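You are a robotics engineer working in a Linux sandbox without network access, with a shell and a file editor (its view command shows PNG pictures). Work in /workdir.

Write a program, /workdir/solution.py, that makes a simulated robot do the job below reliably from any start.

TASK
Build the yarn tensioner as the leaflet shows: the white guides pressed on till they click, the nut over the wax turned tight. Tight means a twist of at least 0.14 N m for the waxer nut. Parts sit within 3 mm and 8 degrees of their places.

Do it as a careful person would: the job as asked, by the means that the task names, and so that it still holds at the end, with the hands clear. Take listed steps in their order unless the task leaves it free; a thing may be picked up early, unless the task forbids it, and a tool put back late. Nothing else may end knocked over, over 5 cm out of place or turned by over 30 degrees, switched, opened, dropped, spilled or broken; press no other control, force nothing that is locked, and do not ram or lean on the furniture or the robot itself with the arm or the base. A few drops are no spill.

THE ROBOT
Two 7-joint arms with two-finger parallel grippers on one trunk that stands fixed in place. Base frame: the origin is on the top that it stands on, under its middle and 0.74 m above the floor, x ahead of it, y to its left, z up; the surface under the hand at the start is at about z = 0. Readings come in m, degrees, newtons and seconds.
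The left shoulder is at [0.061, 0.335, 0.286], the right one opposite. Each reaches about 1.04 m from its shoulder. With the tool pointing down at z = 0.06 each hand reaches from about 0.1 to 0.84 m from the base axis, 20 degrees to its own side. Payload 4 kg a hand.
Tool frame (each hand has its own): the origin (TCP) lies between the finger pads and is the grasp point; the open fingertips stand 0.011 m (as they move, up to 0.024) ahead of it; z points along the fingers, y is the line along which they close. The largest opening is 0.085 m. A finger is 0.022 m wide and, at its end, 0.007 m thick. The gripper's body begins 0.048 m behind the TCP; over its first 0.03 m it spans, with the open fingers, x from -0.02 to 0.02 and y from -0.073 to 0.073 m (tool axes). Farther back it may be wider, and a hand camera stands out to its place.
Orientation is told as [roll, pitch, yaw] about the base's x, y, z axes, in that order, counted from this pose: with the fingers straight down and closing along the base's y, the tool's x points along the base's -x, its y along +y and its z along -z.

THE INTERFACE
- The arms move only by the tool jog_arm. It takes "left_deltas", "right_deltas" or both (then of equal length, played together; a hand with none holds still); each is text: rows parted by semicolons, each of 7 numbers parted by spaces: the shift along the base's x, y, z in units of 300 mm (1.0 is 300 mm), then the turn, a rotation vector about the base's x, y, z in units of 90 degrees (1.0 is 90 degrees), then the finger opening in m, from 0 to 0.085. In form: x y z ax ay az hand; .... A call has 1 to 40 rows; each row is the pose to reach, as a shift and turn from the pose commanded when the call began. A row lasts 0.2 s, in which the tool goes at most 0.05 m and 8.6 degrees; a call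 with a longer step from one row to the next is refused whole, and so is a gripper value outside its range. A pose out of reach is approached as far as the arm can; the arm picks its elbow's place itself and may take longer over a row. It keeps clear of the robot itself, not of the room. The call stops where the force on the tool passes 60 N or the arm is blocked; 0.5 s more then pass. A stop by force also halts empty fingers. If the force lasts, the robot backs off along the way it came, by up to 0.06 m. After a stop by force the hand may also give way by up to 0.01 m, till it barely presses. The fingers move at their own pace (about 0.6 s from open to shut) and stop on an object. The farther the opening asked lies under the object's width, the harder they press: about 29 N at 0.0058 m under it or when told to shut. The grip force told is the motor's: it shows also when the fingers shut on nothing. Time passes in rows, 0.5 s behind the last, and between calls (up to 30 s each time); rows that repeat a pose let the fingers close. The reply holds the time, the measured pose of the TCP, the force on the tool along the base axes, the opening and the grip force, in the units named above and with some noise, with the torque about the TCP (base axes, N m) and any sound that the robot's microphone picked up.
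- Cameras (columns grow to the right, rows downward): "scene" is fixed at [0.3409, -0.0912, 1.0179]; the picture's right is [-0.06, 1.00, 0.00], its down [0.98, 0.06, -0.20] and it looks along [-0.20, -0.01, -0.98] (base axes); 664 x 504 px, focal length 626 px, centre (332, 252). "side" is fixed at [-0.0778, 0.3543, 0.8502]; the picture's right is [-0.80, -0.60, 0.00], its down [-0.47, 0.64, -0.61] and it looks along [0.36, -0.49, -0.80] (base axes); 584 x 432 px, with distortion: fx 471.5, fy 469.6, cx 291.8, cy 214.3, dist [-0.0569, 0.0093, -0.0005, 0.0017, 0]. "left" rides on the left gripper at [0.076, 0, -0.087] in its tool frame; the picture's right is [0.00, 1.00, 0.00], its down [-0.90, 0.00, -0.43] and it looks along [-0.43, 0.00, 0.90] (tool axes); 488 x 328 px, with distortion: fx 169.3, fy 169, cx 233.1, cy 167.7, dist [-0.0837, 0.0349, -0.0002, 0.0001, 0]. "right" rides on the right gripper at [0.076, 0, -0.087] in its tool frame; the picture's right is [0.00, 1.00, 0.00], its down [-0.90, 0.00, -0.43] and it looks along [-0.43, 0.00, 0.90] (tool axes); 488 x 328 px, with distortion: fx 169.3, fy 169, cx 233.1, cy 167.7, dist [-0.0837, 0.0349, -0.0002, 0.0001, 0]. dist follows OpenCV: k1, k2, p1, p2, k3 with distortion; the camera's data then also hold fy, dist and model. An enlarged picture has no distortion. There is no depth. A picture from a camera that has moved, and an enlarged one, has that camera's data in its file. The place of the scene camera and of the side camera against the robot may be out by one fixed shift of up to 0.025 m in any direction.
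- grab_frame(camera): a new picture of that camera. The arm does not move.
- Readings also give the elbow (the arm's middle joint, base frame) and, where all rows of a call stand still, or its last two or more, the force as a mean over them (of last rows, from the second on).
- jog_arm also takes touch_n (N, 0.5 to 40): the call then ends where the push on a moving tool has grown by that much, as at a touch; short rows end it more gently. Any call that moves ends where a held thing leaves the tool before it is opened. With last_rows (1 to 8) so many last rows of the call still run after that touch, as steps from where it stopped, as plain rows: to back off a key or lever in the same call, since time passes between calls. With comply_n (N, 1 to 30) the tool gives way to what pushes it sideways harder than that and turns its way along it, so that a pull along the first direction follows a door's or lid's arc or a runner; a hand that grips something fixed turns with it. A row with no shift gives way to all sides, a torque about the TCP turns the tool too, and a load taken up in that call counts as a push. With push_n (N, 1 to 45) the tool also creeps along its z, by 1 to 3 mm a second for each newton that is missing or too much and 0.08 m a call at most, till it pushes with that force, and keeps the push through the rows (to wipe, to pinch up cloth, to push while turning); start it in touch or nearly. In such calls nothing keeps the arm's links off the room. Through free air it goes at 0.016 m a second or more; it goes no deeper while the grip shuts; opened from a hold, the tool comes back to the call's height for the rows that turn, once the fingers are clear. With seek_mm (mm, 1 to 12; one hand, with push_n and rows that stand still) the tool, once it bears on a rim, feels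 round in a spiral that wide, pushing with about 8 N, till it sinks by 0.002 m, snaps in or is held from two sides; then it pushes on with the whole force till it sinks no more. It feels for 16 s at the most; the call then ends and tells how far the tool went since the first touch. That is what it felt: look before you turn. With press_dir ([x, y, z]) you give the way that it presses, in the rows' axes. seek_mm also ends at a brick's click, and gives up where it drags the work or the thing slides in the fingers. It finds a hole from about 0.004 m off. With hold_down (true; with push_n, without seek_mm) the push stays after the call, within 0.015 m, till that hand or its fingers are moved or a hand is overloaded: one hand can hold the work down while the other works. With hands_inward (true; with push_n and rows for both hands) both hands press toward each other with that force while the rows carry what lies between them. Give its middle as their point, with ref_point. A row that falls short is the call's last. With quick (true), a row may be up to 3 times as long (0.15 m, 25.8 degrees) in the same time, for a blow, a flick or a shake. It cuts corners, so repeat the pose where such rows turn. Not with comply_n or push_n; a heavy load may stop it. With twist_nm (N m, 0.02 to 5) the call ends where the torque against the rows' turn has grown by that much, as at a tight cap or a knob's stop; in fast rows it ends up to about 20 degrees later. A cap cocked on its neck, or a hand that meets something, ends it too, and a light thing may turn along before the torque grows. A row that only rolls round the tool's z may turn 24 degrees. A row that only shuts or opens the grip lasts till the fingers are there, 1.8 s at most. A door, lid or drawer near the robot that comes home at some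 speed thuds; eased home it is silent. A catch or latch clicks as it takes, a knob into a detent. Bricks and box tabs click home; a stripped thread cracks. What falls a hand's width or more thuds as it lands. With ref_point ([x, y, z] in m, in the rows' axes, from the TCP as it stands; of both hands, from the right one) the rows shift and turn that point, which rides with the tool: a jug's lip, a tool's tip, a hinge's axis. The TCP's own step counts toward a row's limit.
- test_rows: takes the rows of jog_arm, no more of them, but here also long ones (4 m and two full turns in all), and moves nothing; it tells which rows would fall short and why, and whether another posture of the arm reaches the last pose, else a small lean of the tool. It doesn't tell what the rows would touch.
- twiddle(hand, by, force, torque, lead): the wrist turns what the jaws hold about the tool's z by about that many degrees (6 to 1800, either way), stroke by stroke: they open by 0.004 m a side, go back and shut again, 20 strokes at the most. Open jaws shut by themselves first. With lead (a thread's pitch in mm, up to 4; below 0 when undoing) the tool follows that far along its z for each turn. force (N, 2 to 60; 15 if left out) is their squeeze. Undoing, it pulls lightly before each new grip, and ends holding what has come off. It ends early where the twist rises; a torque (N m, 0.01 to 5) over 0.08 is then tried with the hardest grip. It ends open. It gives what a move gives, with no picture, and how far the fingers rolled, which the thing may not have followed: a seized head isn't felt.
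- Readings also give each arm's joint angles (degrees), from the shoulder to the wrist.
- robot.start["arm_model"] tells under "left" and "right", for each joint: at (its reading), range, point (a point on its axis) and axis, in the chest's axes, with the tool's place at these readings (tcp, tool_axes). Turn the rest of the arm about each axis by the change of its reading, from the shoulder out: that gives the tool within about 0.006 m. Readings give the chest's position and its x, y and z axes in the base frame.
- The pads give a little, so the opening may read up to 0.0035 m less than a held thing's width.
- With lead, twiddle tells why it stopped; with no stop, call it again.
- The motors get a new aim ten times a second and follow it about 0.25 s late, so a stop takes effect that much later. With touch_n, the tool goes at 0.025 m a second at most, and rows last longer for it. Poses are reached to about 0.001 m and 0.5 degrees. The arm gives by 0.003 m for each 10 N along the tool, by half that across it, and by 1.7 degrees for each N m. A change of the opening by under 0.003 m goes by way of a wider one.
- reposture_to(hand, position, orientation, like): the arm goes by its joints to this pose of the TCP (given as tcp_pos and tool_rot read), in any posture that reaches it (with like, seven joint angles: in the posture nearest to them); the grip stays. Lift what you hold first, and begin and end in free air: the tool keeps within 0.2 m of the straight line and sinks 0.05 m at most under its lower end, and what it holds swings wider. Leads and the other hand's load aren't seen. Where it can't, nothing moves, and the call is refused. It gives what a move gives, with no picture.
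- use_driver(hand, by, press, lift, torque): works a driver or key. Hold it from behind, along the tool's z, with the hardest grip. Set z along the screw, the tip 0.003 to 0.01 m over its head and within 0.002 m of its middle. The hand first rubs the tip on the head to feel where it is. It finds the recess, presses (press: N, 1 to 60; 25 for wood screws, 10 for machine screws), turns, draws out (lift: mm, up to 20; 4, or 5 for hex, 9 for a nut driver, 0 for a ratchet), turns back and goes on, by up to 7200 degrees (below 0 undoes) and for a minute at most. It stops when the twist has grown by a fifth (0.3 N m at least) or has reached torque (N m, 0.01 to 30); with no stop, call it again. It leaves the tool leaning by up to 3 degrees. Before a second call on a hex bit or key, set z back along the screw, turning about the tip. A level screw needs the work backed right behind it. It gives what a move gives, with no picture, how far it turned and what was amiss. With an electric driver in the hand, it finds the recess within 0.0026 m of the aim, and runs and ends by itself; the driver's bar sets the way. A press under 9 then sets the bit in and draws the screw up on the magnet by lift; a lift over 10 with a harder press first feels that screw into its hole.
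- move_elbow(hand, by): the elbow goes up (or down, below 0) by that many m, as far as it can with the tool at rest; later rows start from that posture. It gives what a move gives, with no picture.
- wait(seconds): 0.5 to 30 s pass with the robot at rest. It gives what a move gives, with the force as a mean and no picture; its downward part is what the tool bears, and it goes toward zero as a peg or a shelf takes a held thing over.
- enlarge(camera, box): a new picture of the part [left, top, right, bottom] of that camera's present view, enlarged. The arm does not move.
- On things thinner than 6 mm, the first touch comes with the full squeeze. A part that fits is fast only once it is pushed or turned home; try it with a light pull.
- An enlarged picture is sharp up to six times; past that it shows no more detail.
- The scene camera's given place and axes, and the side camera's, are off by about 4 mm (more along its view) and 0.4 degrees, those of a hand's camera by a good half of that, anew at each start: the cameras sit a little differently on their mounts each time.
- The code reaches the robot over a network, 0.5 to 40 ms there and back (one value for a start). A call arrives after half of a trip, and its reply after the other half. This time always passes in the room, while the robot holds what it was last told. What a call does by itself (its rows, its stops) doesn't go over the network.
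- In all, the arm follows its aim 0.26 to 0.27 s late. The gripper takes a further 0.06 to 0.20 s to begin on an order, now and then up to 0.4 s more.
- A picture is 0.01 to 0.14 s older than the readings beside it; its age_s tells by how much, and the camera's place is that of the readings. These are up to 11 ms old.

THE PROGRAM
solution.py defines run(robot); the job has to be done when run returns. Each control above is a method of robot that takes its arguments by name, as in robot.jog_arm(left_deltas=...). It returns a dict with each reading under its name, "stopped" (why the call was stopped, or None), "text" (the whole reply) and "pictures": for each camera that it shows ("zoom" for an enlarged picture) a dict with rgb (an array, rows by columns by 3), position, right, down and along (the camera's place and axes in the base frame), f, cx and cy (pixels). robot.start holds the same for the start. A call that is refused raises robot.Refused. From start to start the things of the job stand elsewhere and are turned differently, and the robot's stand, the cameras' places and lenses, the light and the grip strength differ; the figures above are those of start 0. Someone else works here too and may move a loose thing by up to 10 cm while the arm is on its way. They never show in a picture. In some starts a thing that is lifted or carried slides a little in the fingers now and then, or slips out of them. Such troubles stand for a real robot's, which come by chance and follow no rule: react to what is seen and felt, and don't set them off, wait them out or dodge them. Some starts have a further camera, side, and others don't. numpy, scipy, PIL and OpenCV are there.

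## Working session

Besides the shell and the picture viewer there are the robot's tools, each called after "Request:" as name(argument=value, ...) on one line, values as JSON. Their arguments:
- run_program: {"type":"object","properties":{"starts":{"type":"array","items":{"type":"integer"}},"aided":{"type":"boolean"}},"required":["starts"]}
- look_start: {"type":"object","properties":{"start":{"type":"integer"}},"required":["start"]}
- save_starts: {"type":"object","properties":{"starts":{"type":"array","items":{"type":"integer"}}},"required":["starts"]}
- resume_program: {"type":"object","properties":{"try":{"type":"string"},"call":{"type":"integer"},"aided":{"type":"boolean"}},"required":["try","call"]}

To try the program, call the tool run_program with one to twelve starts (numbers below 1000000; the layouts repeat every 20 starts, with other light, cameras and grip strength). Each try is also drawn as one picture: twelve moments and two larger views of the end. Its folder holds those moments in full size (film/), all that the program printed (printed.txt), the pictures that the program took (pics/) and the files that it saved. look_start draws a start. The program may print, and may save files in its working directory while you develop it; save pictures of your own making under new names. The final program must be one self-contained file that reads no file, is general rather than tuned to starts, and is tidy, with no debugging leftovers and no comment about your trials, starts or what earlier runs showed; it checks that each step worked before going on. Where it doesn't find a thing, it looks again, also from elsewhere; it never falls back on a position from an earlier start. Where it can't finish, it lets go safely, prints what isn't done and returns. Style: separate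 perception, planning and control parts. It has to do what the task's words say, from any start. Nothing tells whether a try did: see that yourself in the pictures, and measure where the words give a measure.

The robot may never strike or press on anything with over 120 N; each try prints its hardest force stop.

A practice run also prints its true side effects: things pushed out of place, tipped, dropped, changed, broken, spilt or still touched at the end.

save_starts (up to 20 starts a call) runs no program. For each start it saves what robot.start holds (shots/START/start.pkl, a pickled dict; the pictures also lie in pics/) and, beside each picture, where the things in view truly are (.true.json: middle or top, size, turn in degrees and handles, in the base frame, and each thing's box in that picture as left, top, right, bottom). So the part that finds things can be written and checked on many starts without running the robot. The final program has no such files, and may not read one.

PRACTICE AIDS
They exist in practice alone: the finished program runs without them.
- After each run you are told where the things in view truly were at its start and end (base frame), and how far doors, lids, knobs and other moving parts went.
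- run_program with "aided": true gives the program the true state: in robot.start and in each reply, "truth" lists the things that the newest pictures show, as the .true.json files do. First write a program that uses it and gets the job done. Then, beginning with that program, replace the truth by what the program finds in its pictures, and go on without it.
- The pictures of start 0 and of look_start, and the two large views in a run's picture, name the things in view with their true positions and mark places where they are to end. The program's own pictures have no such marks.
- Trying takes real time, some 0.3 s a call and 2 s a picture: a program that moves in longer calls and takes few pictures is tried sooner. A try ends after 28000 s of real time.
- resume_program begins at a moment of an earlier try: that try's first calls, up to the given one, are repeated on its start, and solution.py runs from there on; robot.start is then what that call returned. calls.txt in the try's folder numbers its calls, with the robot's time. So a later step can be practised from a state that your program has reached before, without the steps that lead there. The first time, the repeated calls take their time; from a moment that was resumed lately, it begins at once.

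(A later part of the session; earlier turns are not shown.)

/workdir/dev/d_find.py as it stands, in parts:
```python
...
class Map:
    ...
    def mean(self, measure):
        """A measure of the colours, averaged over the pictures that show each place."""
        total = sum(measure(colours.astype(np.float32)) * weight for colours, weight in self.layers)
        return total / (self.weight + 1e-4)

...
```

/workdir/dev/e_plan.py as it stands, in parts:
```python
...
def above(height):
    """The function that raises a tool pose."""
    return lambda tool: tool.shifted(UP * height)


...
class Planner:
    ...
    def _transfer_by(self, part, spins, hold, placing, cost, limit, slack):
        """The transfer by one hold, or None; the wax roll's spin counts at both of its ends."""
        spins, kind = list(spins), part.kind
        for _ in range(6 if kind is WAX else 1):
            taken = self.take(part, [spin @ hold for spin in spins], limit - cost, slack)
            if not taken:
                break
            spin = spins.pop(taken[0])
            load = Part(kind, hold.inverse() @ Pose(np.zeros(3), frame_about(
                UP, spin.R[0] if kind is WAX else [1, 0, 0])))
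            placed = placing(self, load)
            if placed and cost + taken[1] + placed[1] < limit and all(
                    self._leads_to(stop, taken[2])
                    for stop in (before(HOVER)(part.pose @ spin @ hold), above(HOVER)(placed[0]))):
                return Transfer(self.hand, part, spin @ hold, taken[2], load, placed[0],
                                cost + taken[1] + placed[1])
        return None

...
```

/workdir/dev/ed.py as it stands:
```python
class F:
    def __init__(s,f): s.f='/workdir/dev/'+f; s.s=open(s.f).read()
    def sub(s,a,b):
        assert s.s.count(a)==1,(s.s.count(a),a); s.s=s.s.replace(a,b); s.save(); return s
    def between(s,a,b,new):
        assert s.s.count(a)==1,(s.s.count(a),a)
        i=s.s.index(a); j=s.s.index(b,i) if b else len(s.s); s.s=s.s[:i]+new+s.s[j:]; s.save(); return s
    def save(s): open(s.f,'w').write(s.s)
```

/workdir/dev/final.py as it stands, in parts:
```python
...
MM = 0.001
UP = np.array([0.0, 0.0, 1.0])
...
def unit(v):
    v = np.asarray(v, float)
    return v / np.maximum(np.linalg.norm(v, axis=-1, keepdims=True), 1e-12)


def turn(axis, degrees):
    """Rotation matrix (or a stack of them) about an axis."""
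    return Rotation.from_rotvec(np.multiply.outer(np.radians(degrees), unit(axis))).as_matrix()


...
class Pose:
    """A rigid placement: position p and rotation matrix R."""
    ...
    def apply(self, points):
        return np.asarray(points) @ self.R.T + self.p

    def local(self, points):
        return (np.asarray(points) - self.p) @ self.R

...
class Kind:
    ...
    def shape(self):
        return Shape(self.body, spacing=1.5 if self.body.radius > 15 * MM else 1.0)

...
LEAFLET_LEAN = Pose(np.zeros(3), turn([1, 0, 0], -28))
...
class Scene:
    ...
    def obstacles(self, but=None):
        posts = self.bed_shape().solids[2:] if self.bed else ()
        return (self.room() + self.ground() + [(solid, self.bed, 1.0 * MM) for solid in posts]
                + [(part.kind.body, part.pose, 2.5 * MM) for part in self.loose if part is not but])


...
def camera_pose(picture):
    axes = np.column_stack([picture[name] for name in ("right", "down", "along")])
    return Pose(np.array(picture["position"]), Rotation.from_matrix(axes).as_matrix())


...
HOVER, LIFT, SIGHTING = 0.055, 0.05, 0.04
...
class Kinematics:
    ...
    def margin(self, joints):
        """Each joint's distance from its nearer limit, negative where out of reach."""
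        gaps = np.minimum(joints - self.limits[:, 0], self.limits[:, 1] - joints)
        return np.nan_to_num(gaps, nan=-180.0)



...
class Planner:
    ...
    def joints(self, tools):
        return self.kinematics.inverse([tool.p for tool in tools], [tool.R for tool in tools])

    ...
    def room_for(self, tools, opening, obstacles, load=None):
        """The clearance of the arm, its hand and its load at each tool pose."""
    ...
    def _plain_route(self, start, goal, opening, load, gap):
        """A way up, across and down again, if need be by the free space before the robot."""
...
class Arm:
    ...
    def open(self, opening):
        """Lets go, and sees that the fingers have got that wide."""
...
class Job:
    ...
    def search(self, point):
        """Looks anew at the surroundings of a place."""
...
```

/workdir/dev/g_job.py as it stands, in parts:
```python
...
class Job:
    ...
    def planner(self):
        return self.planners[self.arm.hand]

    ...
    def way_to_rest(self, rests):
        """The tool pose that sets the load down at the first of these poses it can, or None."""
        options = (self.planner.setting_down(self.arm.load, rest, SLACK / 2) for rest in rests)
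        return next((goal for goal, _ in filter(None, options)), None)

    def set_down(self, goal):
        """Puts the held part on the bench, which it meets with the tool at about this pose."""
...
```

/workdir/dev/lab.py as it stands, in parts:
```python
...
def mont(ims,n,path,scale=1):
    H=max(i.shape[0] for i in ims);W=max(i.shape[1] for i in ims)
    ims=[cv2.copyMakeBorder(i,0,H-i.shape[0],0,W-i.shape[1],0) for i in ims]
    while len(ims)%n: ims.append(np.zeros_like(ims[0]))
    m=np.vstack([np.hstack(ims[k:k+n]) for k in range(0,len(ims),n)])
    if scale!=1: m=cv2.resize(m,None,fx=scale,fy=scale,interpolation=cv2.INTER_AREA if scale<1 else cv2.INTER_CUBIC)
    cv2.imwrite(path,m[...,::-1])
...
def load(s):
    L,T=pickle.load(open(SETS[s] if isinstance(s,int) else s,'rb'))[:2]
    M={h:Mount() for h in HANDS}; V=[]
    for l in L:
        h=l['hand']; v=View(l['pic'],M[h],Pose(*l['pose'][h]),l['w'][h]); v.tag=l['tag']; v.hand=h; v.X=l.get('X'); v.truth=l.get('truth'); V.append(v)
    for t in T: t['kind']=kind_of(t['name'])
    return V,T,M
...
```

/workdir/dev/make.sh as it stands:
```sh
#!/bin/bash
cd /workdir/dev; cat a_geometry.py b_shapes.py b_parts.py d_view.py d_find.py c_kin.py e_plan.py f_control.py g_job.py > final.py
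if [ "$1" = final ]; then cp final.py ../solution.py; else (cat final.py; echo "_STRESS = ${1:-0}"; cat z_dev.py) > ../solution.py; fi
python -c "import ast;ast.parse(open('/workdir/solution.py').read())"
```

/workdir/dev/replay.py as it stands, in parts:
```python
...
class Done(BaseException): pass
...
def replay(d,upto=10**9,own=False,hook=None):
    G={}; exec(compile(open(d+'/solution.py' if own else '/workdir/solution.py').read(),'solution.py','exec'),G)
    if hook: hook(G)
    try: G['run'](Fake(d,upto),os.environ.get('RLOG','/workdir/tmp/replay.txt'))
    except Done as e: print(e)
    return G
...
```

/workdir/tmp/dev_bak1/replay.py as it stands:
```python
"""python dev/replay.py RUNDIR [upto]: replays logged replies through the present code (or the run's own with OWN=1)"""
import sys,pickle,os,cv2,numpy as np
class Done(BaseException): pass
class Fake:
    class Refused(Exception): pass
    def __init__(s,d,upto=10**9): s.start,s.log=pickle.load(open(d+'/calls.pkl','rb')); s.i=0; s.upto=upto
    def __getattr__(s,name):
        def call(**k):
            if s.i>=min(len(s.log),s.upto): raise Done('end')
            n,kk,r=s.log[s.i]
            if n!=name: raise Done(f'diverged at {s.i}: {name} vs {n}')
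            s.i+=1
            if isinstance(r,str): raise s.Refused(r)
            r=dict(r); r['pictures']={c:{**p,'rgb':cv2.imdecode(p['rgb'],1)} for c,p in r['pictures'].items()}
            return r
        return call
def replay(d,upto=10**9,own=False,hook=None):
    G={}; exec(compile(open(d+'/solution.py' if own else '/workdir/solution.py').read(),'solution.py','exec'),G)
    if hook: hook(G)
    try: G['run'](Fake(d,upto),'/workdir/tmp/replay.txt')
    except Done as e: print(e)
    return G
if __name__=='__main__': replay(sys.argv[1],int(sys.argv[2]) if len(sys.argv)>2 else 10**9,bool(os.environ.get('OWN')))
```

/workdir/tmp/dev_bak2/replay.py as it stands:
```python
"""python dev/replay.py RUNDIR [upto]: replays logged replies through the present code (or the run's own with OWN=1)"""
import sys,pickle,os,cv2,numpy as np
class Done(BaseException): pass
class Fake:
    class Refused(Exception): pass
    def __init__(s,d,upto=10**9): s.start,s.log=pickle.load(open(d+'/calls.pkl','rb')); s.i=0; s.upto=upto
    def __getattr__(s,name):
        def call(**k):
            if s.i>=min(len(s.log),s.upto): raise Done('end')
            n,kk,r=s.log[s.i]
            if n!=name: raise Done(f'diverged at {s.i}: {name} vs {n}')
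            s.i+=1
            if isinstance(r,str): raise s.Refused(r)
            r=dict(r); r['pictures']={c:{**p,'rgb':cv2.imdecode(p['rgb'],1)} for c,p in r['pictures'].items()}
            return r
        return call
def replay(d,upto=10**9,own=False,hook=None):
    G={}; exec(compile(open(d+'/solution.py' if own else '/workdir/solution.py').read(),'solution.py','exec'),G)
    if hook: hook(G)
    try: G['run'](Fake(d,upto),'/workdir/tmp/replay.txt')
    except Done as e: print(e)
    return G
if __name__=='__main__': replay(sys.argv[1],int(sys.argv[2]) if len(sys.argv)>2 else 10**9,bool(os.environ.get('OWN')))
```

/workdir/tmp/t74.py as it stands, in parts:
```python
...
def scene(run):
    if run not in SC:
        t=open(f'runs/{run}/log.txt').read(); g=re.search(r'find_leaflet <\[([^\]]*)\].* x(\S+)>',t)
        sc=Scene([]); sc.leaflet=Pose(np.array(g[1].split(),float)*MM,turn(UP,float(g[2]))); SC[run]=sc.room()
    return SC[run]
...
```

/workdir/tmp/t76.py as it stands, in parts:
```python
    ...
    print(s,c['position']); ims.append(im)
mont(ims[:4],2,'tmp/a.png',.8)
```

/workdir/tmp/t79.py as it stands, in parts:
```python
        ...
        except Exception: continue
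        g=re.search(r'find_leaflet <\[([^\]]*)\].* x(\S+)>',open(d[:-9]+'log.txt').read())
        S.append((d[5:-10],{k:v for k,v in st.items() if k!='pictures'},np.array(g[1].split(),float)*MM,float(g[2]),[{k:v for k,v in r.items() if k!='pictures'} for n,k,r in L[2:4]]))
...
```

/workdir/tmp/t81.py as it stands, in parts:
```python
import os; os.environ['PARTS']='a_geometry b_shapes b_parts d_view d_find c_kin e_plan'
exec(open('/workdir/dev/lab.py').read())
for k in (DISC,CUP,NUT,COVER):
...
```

```bash
cd /workdir; show(){ n=$(grep -n "$2" runs/$1/log.txt | head -1 | cut -d: -f1); sed -n "$((n-$3)),$((n+$4))p" runs/$1/log.txt | sed 's/stopped in row.*now/STOP/; s/  */ /g' | cut -c1-190; echo; }; show 018_start160 "did not get" 7 16; show 018_start173 "did not get" 7 14; show 018_start200 "has left" 5 40
```

```text
 724.0 #411 > fill the wax cover on the square post
 724.0 #411 > look_closely [ 373. -331.4 14.3] 0.4200
 730.8 #415 = look_closely wax cover<[ 373.1 -332. 14.3] z[-0. -0. 1.] x-0.0>c0.60 
 730.8 #415 = plan_fitting T(right p0 g<[ 0. 0. 20.] z[ 0. 0. -1.] x60.0> o50 goal<[ 216.1 -141.6 71.5] z[ 0. 0.01 -1. ] x151.8> c3.0) 
 730.8 #415 > pick T(right p0 g<[ 0. 0. 20.] z[ 0. 0. -1.] x60.0> o50 goal<[ 216.1 -141.6 71.5] z[ 0. 0.01 -1. ] x151.8> c3.0)
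 734.5 #417 = fit_again <[ 373. -332.3 14. ] z[-0. -0. 1.] x-0.0> 
 737.1 #420 . jog_arm {'touch_n': 4} [ 372.6 -332.1 33.9] F [0.6, -0.4, 0.0] M [-0.02, 0.0, -0.03] R [0.0, 0.1, -120.0] w 0.05 0.0 
 740.9 #421 ! pick the right fingers did not get the wax cover
 740.9 #421 > recover 
 744.2 #423 > search [ 373.1 -332. 14.3]
 753.6 #430 = find_parts (3s)
 753.6 #430 loose 
 waxer nut<[ 291.6 -332.4 16.8] z[-0. -0. 1.] x-0.0>c0.69 
 wax cover<[ 323.3 -394.5 14.2] z[-0. -0. 1.] x-0.0>c0.64 
 doubt ['[ 195.5 -122.3 22.5]', '[ 185.1 -145.4 29.9]', '[ 220.6 -450. 28.1]', '[ 362.6 -457.2 24.5]']
 753.6 #430 > look_closely [ 323.3 -394.5 14.2] 0.4200
 762.5 #434 = look_closely wax cover<[ 323.4 -394.6 14.7] z[ 0. -0. 1.] x0.0>c0.58 
 762.5 #434 = plan_fitting T(right p0 g<[ 0. 0. 19.3] z[ 0. 0. -1.] x45.0> o50 goal<[ 216.1 -141.6 70.8] z[ 0. 0.01 -1. ] x-43.2> c3.2) 
 762.5 #434 > pick T(right p0 g<[ 0. 0. 19.3] z[ 0. 0. -1.] x45.0> o50 goal<[ 216.1 -141.6 70.8] z[ 0. 0.01 -1. ] x-43.2> c3.2)
 764.1 #436 = fit_again <[ 323.3 -394.4 14.2] z[ 0. -0. 1.] x-0.0> 
 766.7 #439 . jog_arm {'touch_n': 4} [ 323.4 -394.1 33.3] F [0.1, -0.1, 1.4] M [0.01, 0.01, -0.01] R [-0.1, 0.1, -135.0] w 0.0505 0.0 
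 770.8 #440 > lift 
 770.8 #441 . jog_arm {'touch_n': 8} [ 322.8 -394.5 45.7] F [0.0, -0.4, -0.4] M [0.01, 0.01, -0.01] R [-0.1, 0.1, -135.0] w 0.0327 15.4 
 773.5 #443 = fit_held wax cover<[-0.5 -0.2 19.6] z[-0. 0. -1.] x0.0>c0.75 

 294.8 #174 > fill the steel disc on the middle post
 294.8 #174 > look_closely [336. -19.9 8.8] 0.4200
 313.5 #183 = look_closely steel disc<[336.2 -20.6 10.5] z[-0. -0.31 0.95] x-0.0>c0.63 (3s)
 313.5 #183 = plan_fitting T(right p0 g<[ 0. 0. 19.6] z[ 0. 0. -1.] x-90.3> o56 goal<[ 310.9 -266.7 44.6] z[ 0. -0. -1.] x-84.7> c3.4) 
 313.5 #183 > pick T(right p0 g<[ 0. 0. 19.6] z[ 0. 0. -1.] x-90.3> o56 goal<[ 310.9 -266.7 44.6] z[ 0. -0. -1.] x-84.7> c3.4)
 322.3 #186 = fit_again <[336.1 -20.3 10.1] z[-0. -0.31 0.95] x-0.0> 
 324.8 #189 . jog_arm {'touch_n': 4} [336.9 -26.9 28.1] F [-0.4, 0.6, 0.3] M [-0.01, -0.02, 0.01] R [0.0, -18.3, 89.7] w 0.0564 0.1 
 328.5 #190 ! pick the right fingers did not get the steel disc
 328.5 #190 > recover 
 331.7 #192 > search [336.2 -20.6 10.5]
 342.1 #199 = find_parts (6s)
 342.1 #199 loose 
 wax cover<[ 256.3 -391.7 4.6] z[-0. 0. 1.] x0.0>c0.71 
 red weight<[490.9 236.6 8.5] z[-0. 0. 1.] x0.0>c0.71 
 blue weight<[ 338. -171.6 9.7] z[0. 0. 1.] x-0.0>c0.70 
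 wax roll<[ 431.9 -379.2 8.7] z[0. 0. 1.] x-0.0>c0.65 
 brass cup<[469.5 -54.9 4.1] z[-0. -0. 1.] x-0.0>c0.61 
 waxer nut<[ 491.9 -441. 10.8] z[0.53 0.51 0.68] x-135.8>c0.60 
 brass cup<[120.4 61.6 3.1] z[ 0. -0. 1.] x0.0>c0.56 
 steel disc<[298.3 -63.2 3.4] z[0. 0. 1.] x-0.0>c0.68 
 doubt ['[490.7 20.4 29.5]', '[544.2 -11.3 19.1]', '[ 539. -197. 16.7]', '[243.6 144.7 20.8]']
 342.1 #199 > look_closely [298.3 -63.2 3.4] 0.4200

 608.6 #349 > lift 
 608.6 #350 . jog_arm {'touch_n': 8} [321. 72.7 45.2] F [0.1, 0.1, 0.1] M [-0.02, -0.02, -0.02] R [0.2, 0.3, 135.2] w 0.0211 29.9 
 611.3 #352 = fit_held blue weight<[-0.6 1.6 20.9] z[-0.01 0. -1. ] x0.2>c0.71 
 611.3 #352 > thread the blue weight on the middle post
 611.3 #353 . jog_arm {} [261.1 -24. 110.6] F [-0.2, -0.8, 0.0] M [0.02, -0.03, 0.01] R [0.2, -0.7, 176.8] w 0.0146 0.1 STOP the measured one 
 613.4 #353 ! thread the blue weight has left the left fingers
 613.4 #353 > recover 
 615.8 #355 > search [261.1 -24. 110.6]
 627.0 #363 = find_parts 
 627.0 #363 loose 
 wax roll<[ 215.1 -453.7 15.3] z[-0. -0.37 0.93] x-0.1>c0.69 
 waxer nut<[ 292.5 -332.1 18.8] z[ 0. -0. 1.] x0.0>c0.59 
 wax cover<[ 373.3 -331.8 15.9] z[-0. 0. 1.] x0.0>c0.56 
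 blue weight<[297.9 25.5 12.4] z[0.49 0.87 0. ] x-119.4>c0.58 
 doubt []
 627.0 #363 > look_closely [297.9 25.5 12.4] 0.4200
 646.0 #373 = look_closely blue weight<[297.6 25.4 12.5] z[-0.51 -0.86 -0. ] x-120.5>c0.65 
 646.0 #373 = plan_fitting None 
 646.0 #373 > relay blue weight<[297.6 25.4 12.5] z[-0.51 -0.86 -0. ] x-120.5>c0.65 the blue weight on the middle post
 646.0 #373 = plan_fitting T(left p0 g<[ 0. 0. 18.3] z[ 0. 0. -1.] x-150.0> o38 goal<[183.2 -88.2 65.2] z[-0.01 0.01 -1. ] x-58.2> c1.6) 
 646.0 #373 = plan_fitting T(left p0 g<[ 0. 0. 18.3] z[ 0. 0. -1.] x-75.0> o38 goal<[183.2 -88.2 65.2] z[-0.01 0.01 -1. ] x-58.2> c1.5) 
 646.0 #373 = plan_relay T(right p60 g<[ 16.8 0. -11.4] z[-0.87 -0. 0.5 ] x-180.0> o38 goal<[335.5 91.6 24.7] z[ 0.75 0.43 -0.5 ] x30.0> c4.4) (27s)
 646.0 #373 > pick T(right p60 g<[ 16.8 0. -11.4] z[-0.87 -0. 0.5 ] x-180.0> o38 goal<[335.5 91.6 24.7] z[ 0.75 0.43 -0.5 ] x30.0> c4.4)
 691.0 #379 = fit_again <[298.6 27.4 11.4] z[-0.51 -0.86 0. ] x59.2> 
 693.5 #382 . jog_arm {'touch_n': 4} [304.8 37.4 28.1] F [0.5, -0.6, 0.2] M [0.01, 0.0, 0.0] R [0.4, -29.8, -120.6] w 0.0378 0.0 
 697.1 #383 > lift 
 697.1 #384 . jog_arm {'touch_n': 8} [305.3 37.5 39.7] F [-1.1, 0.3, 0.1] M [-0.01, -0.01, 0.03] R [0.0, -30.0, -120.6] w 0.0219 33.9 
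 699.8 #386 = fit_held blue weight<[-1.6 -0.3 19.8] z[ 0.87 0. -0.5 ] x-0.7>c0.72 
 699.8 #386 > set_down <[350.2 83.6 26.5] z[ 0. 0.87 -0.5 ] x90.1>
 699.8 #386 ! set_down the right arm has no free route
 699.8 #386 ! relay the right arm has no free route
 699.8 #386 > recover 
 699.8 #387 . jog_arm {'touch_n': 1.8} [305.1 37.8 83.6] F [0.4, -0.3, -0.9] M [0.0, -0.02, 0.01] R [0.0, -29.9, -120.7] w 0.0219 34.0 
 707.2 #387 = is_held_down False 
 707.2 #387 > put_aside 
 708.9 #388 > set_down <[325.2 58.6 24.5] z[ 0. 0.87 -0.5 ] x90.1>
 708.9 #388 ! set_down the right arm has no free route
 708.9 #389 . jog_arm {'touch_n': 2.5} [304.4 38.4 28.1] F [0.1, 0.6, 0.4] M [-0.05, 0.0, -0.03] R [0.0, -30.0, -120.7] w 0.0219 34.1 STOP 
 723.5 #391 > search [304.4 38.4 28.1]
 737.0 #399 = find_parts 
 737.0 #399 loose 
 wax roll<[ 215.1 -453.7 15.3] z[-0. -0.37 0.93] x-0.1>c0.69 
 waxer nut<[ 292.5 -332.1 18.8] z[ 0. -0. 1.] x0.0>c0.59 
 wax cover<[ 373.3 -331.8 15.9] z[-0. 0. 1.] x0.0>c0.56 
 blue weight<[298.5 28.7 11.3] z[-0.51 -0.86 0. ] x59.0>c0.54 
 doubt []
```

```bash
cd /workdir; n=$(grep -n "737.0 #399" runs/018_start200/log.txt | head -1 | cut -d: -f1); sed -n "$((n+7)),$((n+30))p" runs/018_start200/log.txt | sed 's/stopped in row.*now/STOP/; s/  */ /g' | cut -c1-190; cat > tmp/t86.py <<'EOF'
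import sys,os; sys.path.insert(0,'dev')
from replay import replay, Done
import numpy as np
np.set_printoptions(precision=1,suppress=True,linewidth=200)
def hook(G):
    old=G['Planner'].route
    def route(s,start,goal,opening,load=None):
        r=old(s,start,goal,opening,load)
        if r is None:
            print('joints',s.joints([start,goal,s.park]),'margin',s.kinematics.margin(s.joints([start,goal])))
            print('room',s.room_for([start,goal],opening,s.scene.obstacles(),load)*1e3)
            for a,b,n in((start,s.park,'out'),(s.park,goal,'back')):
                print(n,[s._plain_route(a,b,opening,l,.003) is not None for l in(load,None)])
            print(len(s.hindrances))
            for n,o in enumerate(s.scene.obstacles()+s.neighbour):
                nb=s.neighbour; s.neighbour=[]; c=s.room_for([start,goal],opening,[o],load)*1e3; s.neighbour=nb
                if c.min()<20: print(n,type(o[0]).__name__,o[1].p*1e3,c)
            raise Done('x')
        return r
    G['Planner'].route=route
replay('runs/018_start200',390,own=True,hook=hook)
EOF
python tmp/t86.py
```

```text
 737.0 #399 > look_closely [298.5 28.7 11.3] 0.4200
 754.1 #409 = look_closely blue weight<[298.3 28.8 11.8] z[ 0.51 0.86 -0. ] x59.7>c0.64 
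 754.1 #409 = plan_fitting T(right p60 g<[ 16.8 0. -15.9] z[-0.87 -0. 0.5 ] x0.0> o38 goal<[199.9 -87.6 62.7] z[-0.87 -0.02 -0.49] x2.6> c6.0) 
 754.1 #409 > pick T(right p60 g<[ 16.8 0. -15.9] z[-0.87 -0. 0.5 ] x0.0> o38 goal<[199.9 -87.6 62.7] z[-0.87 -0.02 -0.49] x2.6> c6.0)
 759.4 #412 = fit_again <[297.8 28. 11.8] z[ 0.51 0.86 -0. ] x59.7> 
 761.9 #415 . jog_arm {'touch_n': 4} [289.4 14.7 28.8] F [0.6, 0.6, -0.1] M [0.0, -0.02, 0.0] R [0.1, 29.9, -120.1] w 0.0375 0.0 
 765.5 #416 > lift 
 765.5 #417 . jog_arm {'touch_n': 8} [289.3 14.3 40.7] F [0.8, 0.0, -0.8] M [-0.01, -0.01, 0.01] R [0.1, 29.9, -120.2] w 0.0218 33.9 
 768.2 #419 = fit_held blue weight<[ 5.3 0.1 22.3] z[-0.86 -0. -0.5 ] x0.2>c0.77 
 768.2 #419 > thread the blue weight on the middle post
 775.8 #423 = fit_bed fit<[182. -84.6 0.1] z[ 0.01 -0. 1. ] x-58.5>s0.61 
 777.4 #425 = fit_held blue weight<[ 5.2 -0.3 22.5] z[-0.86 -0.01 -0.51] x0.2>c0.74 
 777.4 #426 = fit_bed fit<[182.1 -84.7 0.3] z[ 0.01 -0. 1. ] x-58.3>s0.60 
 777.4 #426 > lower the blue weight on the middle post <[200.8 -87.1 60.1] z[-0.86 -0.02 -0.51] x2.7> 0.0025
 779.0 #428 . jog_arm {'touch_n': 5} [200.2 -86.4 84.8] F [0.9, -0.8, -0.4] M [0.0, -0.01, 0.0] R [-0.9, -59.4, -177.2] w 0.0218 34.7 
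 781.7 #429 . jog_arm {'touch_n': 7} [200. -86.3 62.5] F [1.1, -3.0, -0.9] M [0.0, -0.02, 0.05] R [-0.9, -59.3, -177.2] w 0.0218 34.4 
 784.6 #429 = lower True 
 788.0 #431 > check the blue weight on the middle post
 792.1 #435 = fit_bed fit<[181. -84.7 1.6] z[ 0.01 -0. 1. ] x-58.2>s0.54 
 792.1 #435 = find_on_post blue weight<[182.3 -86.6 44.9] z[0.01 0.01 1. ] x-58.2>c0.68 
 792.1 #435 = check blue weight<[182.3 -86.6 44.9] z[0.01 0.01 1. ] x-58.2>c0.68 
 792.1 #435 > fill the wax roll on the square post
 792.1 #435 > look_closely [ 215.1 -453.7 15.3] 0.4200
 808.4 #444 = look_closely wax roll<[ 215.8 -453.4 17.1] z[-0.03 -0.41 0.91] x20.0>c0.69 (3s)
Trouble with the blue weight on the middle post: the blue weight has left the left fingers.
joints [[ 57.1   54.31  -0.    71.8    1.11  83.91   1.82]
 [ 26.49  51.24  -0.   129.46  63.14 -60.57   0.78]
 [-75.   -15.03  -0.    94.55  -0.   100.49   0.01]] margin [[117.9   71.69 175.    69.8   88.89  33.09 173.18]
 [148.51  74.76 175.    15.54  26.86  56.43 174.22]]
room [30. 30.]
out [True, True]
back [False, False]
0
built 7 real 129 cpu 129
x
```

```bash
cd /workdir; sed -i 's/_leads_to/leads_to/g' dev/e_plan.py; python - <<'EOF'
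import sys; sys.path.insert(0,'dev')
from ed import F
F('g_job.py').sub('''        return next((goal for goal, _ in filter(None, options)), None)
''','''        return next((goal for goal, _ in filter(None, options)
                     if self.planner.leads_to(above(HOVER)(goal), self.arm.width)), None)
''')
EOF
grep -n "leads_to" dev/[a-gz]_*.py; dev/make.sh; python tmp/lint.py; cat dev/z_dev.py; sed -n 150,232p dev/b_parts.py
```

```text
dev/e_plan.py:301:                    self.leads_to(stop, taken[2])
dev/e_plan.py:322:                         if self.leads_to(tools[index], OPEN)), best)
dev/e_plan.py:325:    def leads_to(self, tool, opening):
dev/g_job.py:372:                     if self.planner.leads_to(above(HOVER)(goal), self.arm.width)), None)
undefined {}
unused []
long []


# ---- development wrapper ----
import pickle as _pk, time as _tm, traceback as _tb, builtins as _bi
np.set_printoptions(precision=2, suppress=True, linewidth=200)
_T0 = _tm.time(); _LOG = []; _F = [None]; _J = [None]; _DEPTH = [0]
def _say(*a):
    t = _J[0].link.readings['time_s'] if _J[0] else 0
    _bi.print(f"{t:6.1f} #{len(_LOG):<4d}" + ' ' * _DEPTH[0], *a, file=_F[0], flush=True)
def _s(x):
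    if isinstance(x, Pose):
        return f"<{(x.p*1e3).round(1)} z{x.axis} x{np.degrees(np.arctan2(x.R[1,0],x.R[0,0])):.1f}>"
    if isinstance(x, Part): return f"{x.kind.name}{_s(x.pose)}c{x.credibility:.2f}"
    if isinstance(x, Fit): return f"fit{_s(x.pose)}s{x.score:.2f}"
    if isinstance(x, Transfer): return f"T({x.hand} p{angle_between(x.load.pose.inverse().axis,-UP):.0f}{' END' if x.load.endwise else ''} g{_s(x.grasp)} o{x.opening*1e3:.0f} goal{_s(x.goal)} c{x.cost:.1f})"
    if isinstance(x, (Seat,)): return str(x)
    if isinstance(x, np.ndarray): return str((x*1e3).round(1))
    if isinstance(x, (list, tuple)) and len(x) and isinstance(x[0], Pose): return '[' + ' '.join(_s(y) for y in x[:2]) + ']'
    if isinstance(x, (bool, int, str, type(None))): return str(x)
    if isinstance(x, float): return f'{x:.4f}'
    return ''
def _wrap(owner, name, enter=False):
    f = owner[name] if isinstance(owner, dict) else getattr(owner, name)
    def g(*a, **k):
        if enter: _say('>', name, *[_s(x) for x in a]); _DEPTH[0] += 1
        t = _tm.process_time()
        try: r = f(*a, **k)
        except Mishap as e:
            _say('!', name, e); raise
        finally: _DEPTH[0] -= enter
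        dt = _tm.process_time() - t
        if not enter or _s(r) not in ('', 'None'): _say('=', name, _s(r), f'({dt:.0f}s)' if dt > 3 else '')
        if name == 'find_parts': _say('  loose', *['\n              ' + _s(p) for p in a[1].loose], '\n   doubt', [_s(p) for p in r[:4]])
        if name == 'calibrate': _say('  mount', a[0].arm.mount.error * 1e3, np.sqrt(np.diag(np.linalg.inv(a[0].arm.mount.information))) * 1e3)
        return r
    if isinstance(owner, dict): owner[name] = g
    else: setattr(owner, name, g)
for _n in 'find_leaflet find_boards find_bed find_parts fit_bed fit_again fit_held find_on_post plan_fitting plan_relay'.split(): _wrap(globals(), _n)
for _n in 'fill calibrate look_closely search search_bench pick lift set_down thread lower press_home screw_tight start_nut check recover inspect relay put_aside stroke'.split():
    if hasattr(Job, _n): _wrap(Job, _n, True)
for _n in 'twist is_held_down'.split(): _wrap(Arm, _n)
class _Hybrid:
    def __init__(s, robot):
        d, n = open('/workdir/tmp/resume.txt').read().split()
        s.start, log = _pk.load(open(f'/workdir/runs/{d}/calls.pkl', 'rb')); s._log = log[:int(n)]; s._r = robot; s.Refused = robot.Refused
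    def __getattr__(s, name):
        if not s._log: return getattr(s._r, name)
        def call(**k):
            n, kk, r = s._log.pop(0)
            assert n == name, ('diverged', len(_LOG), n, name)
            if isinstance(r, str): raise s.Refused(r)
            r = dict(r); r['pictures'] = {c: {**p, 'rgb': cv2.imdecode(p['rgb'], 1)} for c, p in r['pictures'].items()}
            return r
        return call
class _Spy:
    def __init__(s, robot): s._r = robot; s.start = robot.start; s.Refused = robot.Refused
    def __getattr__(s, name):
        def call(**k):
            if _STRESS and _tm.time() - _T0 > 3300: raise TimeoutError('real time is up')
            try: r = getattr(s._r, name)(**k)
            except s.Refused as e:
                _LOG.append((name, k, str(e))); raise
            q = dict(r); q['pictures'] = {c: {**p, 'rgb': cv2.imencode('.png', p['rgb'])[1]} for c, p in r.get('pictures', {}).items()}
            _LOG.append((name, k, q))
            h = k.get('hand') or next((h for h in HANDS if h + '_deltas' in k), None)
            extra = {a: b for a, b in k.items() if a.endswith('_n') or a.endswith('_nm')}
            if h and (r.get('stopped') or r.get('heard') or extra or name == 'reposture_to' or 'short' in r['text']):
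                _say('   .', name, extra, np.array(r[h + '_tcp_pos']) * 1e3, 'F', r[h + '_ft_force'], 'M', r[h + '_moment'], 'R', r[h + '_tool_rot'], r.get(h + '_mean force', ''), 'w', r[h + '_gripper_width'], r[h + '_grip_force'], (r.get('stopped') or '')[:110], r.get('heard') or '', r['text'][r['text'].find('short') - 60:][:200] if 'short' in r['text'] else '')
            elif r.get('heard'): _say('   . heard', r['heard'])
            return r
        return call
_init = Job.__init__
def _i(self, robot): _init(self, robot); _J[0] = self
Job.__init__ = _i
_go = Job.go
def _g(self, goal):
    _go(self, goal); e = self.arm.posture_error()
    if e[1] > 40: _say('   posture', self.arm.hand, e, self.arm.reading('joint angles'), self.planner.joints([self.arm.aim]))
Job.go = _g
_STRESS = globals().get('_STRESS', 0)
_thread = Job.thread; _dropped = set()
def _t(self, seat):
    arm = self.arm
    rng = np.random.default_rng([int(self.link.robot.start['left_tcp_pos'][0] * 1e4), int(abs(self.link.robot.start['right_tcp_pos'][1]) * 1e4), STEPS.index(seat)])
    if seat not in _dropped and rng.random() < _STRESS:
        _dropped.add(seat)
        found = self.planner.fitting(seat, arm.load, SLACK)
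        path = found and self.planner.route(arm.aim, above(seat.travel + SIGHTING)(found[0]), arm.width, arm.load)
        if path:
            k = int(rng.random() * len(path)); arm.follow(path[:k + 1])
            for _ in range(20):
                goal = Pose(arm.aim.p + UP * .01, turn(heading(rng.random() * 360), rng.uniform(0, 60)) @ arm.aim.R)
                way = between(arm.aim, goal, .02)
                if np.isfinite(self.planner.strain(way)).all() and self.planner.room_for(way, arm.width + .014, self.scene.obstacles(), arm.load).min() > .008:
                    arm.follow(way); break
            _say('DROP', seat, _s(arm.aim))
            arm.open(arm.width + .014); arm.dropped_at = arm.pose.p
            raise Mishap('dropped on purpose')
    return _thread(self, seat)
if _STRESS == 2:
    def _upset(self, seat):
        for _ in range(3):
            try:
                part = self.locate(seat)
                up, side, down = resting_places(self.scene, part.kind, part.pose.p)
                if part.pose.axis[2] < -.9 or (part.kind.reversible and part.pose.axis[2] < .2): break
                def ok(rest): return plan_moving(self.planners, Part(part.kind, rest), [(down[1:3], bool)], self.arm.hand)
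                tr = plan_moving(self.planners, part, [(down, bool), (side, bool if part.kind.reversible else ok)], self.arm.hand)
                if not tr: break
                self.pick(tr); self.lift(); self.set_down(self.way_to_rest([tr.goal @ tr.load.pose]) or tr.goal)
            except Mishap as e:
                print('upset:', e); self.recover()
        _say('UPSET', seat)
    def _b(self):
        self.get_bearings()
        plan = ([2, 4, 6], [8, 9, 10], [0, 3, 5, 7])[int(self.link.robot.start['left_tcp_pos'][0] * 1e4) % 3]
        for i in plan:
            if i != 5: _upset(self, STEPS[i])
            self.fill(STEPS[i])
    Job.build = _b
elif _STRESS:
    Job.thread = _t
    def _b(self):
        self.get_bearings(); bad = set()
        for seat in STEPS:
            if seat.x in bad: continue
            try: self.fill(seat)
            except Mishap as e: print('FAILED', e); bad.add(seat.x)
        _say('inspect', [str(s) for s in self.inspect()])
    Job.build = _b
_run = run
def run(robot, log='log.txt'):
    _F[0] = open(log, 'w'); t0 = _tm.time()
    if robot.start['time_s'] > 1: robot = _Hybrid(robot)
    try: _run(_Spy(robot))
    except Exception: _say(_tb.format_exc()); _bi.print(_tb.format_exc()[-300:])
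    finally:
        _bi.print('built', len(_J[0].scene.built), 'real', round(_tm.time() - t0), 'cpu', round(_tm.process_time()))
        if log == 'log.txt': _pk.dump((robot.start, _LOG), open('calls.pkl', 'wb'))
        Lathe([(0, 0), (30, 0), (30, 1100), (0, 1100)]))
ARM_FOOT = Lathe([(0, 0), (52, 0), (52, 335), (0, 335)])
ROOM_GAP = 10 * MM

HAND_BODY = (Block((-36, 36), (-38, 38), (-135, -80)), Block((30, 105), (-16, 16), (-125, -80)),
             Block((0, 92), (-50, 50), (-162, -133)))
PALM = np.outer([-0.09, -0.13], UP)
OPEN = 0.085


def fingertip(opening):
    """How far the fingertips stand ahead of the TCP."""
    return np.interp(opening, [0.02, 0.04, 0.06, OPEN], [0.0239, 0.0224, 0.0187, 0.0109])


def finger_blocks(opening):
    """The pads, the fingers and their linkage in the tool frame."""
    gap, tip = opening / 2 / MM, fingertip(opening) / MM
    parts = [(11, gap, gap + 7.5, tip - 38, tip), (8, gap + 7, gap + 15, tip - 40, tip - 4),
             (20, gap, gap + 31, tip - 62, tip - 40), (20, 0, 58 + 0.36 * gap, -95, tip - 62)]
    return [Block((-x, x), (side * inner, side * outer), (back, front))
            for x, inner, outer, back, front in parts for side in (-1, 1)]


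def clearance(obstacles, clouds, radii=0.0, enough=0.03):
    """How far each cloud of balls stays from the obstacles, told up to enough.

    Obstacles are (solid, pose, gap) triples; their gaps are counted as part of them."""
    middles = clouds.mean(axis=1)
    sizes = np.max(np.linalg.norm(clouds - middles[:, None], axis=2) + radii, axis=1)
    least = np.zeros(len(clouds)) + enough
    for solid, pose, gap in obstacles:
        near = solid.distance(pose.local(middles)) - sizes - gap < least
        if near.any():
            distances = solid.distance(pose.local(clouds[near])) - radii - gap
            least[near] = np.minimum(least[near], distances.min(axis=1))
    return least


@dataclass(eq=False)
class Part:
    """A part at a pose; credibility tells, from 0 to about 1, how well pictures bore it out."""
    kind: Kind
    pose: Pose
    credibility: float = 0.0

    @property
    def skin(self):
        return self.pose.apply(self.kind.skin)

    @property
    def endwise(self):
        """For a part given in the tool frame: whether the pads bear on its ends."""
        return abs(self.pose.axis[1]) > 0.7

    @property
    def span(self):
        """For a part given in the tool frame: how wide it is between the pads."""
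        return 2 * self.kind.body.top if self.endwise else self.kind.width

    def overlaps(self, other):
        core = self.pose.apply(0.6 * self.kind.skin)
        return other.kind.body.distance(other.pose.local(core)).min() < 0


@dataclass
class Scene:
    """What is known of the bench: where things lie, and which seats of the bed are filled."""
    feet: list
    leaflet: Pose = None
    bed: Pose = None
    boards: list = field(default_factory=list)
    loose: list = field(default_factory=list)
    built: list = field(default_factory=list)
    failed_grasps: list = field(default_factory=list)

    def missing(self, kind):
        """How many parts of a kind are neither built in nor known to lie somewhere."""
        return (sum(seat.kind is kind for seat in STEPS)
                - sum(thing.kind is kind for thing in self.built + self.loose))

    def on_bench(self, points):
        """Whether points lie over the bench and clear of its back wall, as far as is known."""
```

```bash
cd /workdir; cat > tmp/t87.py <<'EOF'
exec(open('dev/lab.py').read())
import re
ims={}
for d in sorted(glob.glob('runs/01[678]_*/calls.pkl')):
    s=int(d.split('start')[1].split('/')[0])
    g=re.search(r'find_leaflet <\[([^\]]*)\].* x(\S+)>',open(d[:-9]+'log.txt').read())
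    page=Pose(np.array(g[1].split(),float)*MM,turn(UP,float(g[2])))@LEAFLET_LEAN
    st,L=pickle.load(open(d,'rb'))
    u,v=np.meshgrid(np.linspace(-.215,.215,480),np.linspace(.305,0,340)); X=page.apply(np.dstack([u,0*u,v]))
    acc=np.zeros((340,480,3)); best=np.zeros((340,480))
    for n,k,r in L[:45]:
        if n!='enlarge': continue
        p=dict(r['pictures']['zoom']); p['rgb']=cv2.imdecode(p['rgb'],1); cam=camera_pose(p)
        loc=cam.local(X); px=np.array([p['cx'],p['cy']])-.5+p['f']*loc[...,:2]/np.maximum(loc[...,2:],1e-6)
        H,W=p['rgb'].shape[:2]; ok=(px[...,0]>0)&(px[...,0]<W-1)&(px[...,1]>0)&(px[...,1]<H*.85)&(loc[...,2]>0)
        q=ok*p['f']/np.maximum(loc[...,2],1e-3)*np.abs(unit(cam.p-X)@page.R[:,1])
        im=cv2.remap(p['rgb'],px.astype(np.float32),None,cv2.INTER_CUBIC); m=q>best*1.15; acc[m]=im[m]; best[m]=q[m]
    im=np.clip(acc*225/np.percentile(acc,92),0,255).astype(np.uint8); cv2.putText(im,str(s),(5,20),0,.7,(255,0,0),2)
    sc=(best>0).mean()
    if s%20 not in ims or sc>ims[s%20][0]: ims[s%20]=(sc,im)
mont([ims[k][1] for k in sorted(ims)],4,'tmp/a.png')
EOF
python tmp/t87.py
```

```text
(no output)
```

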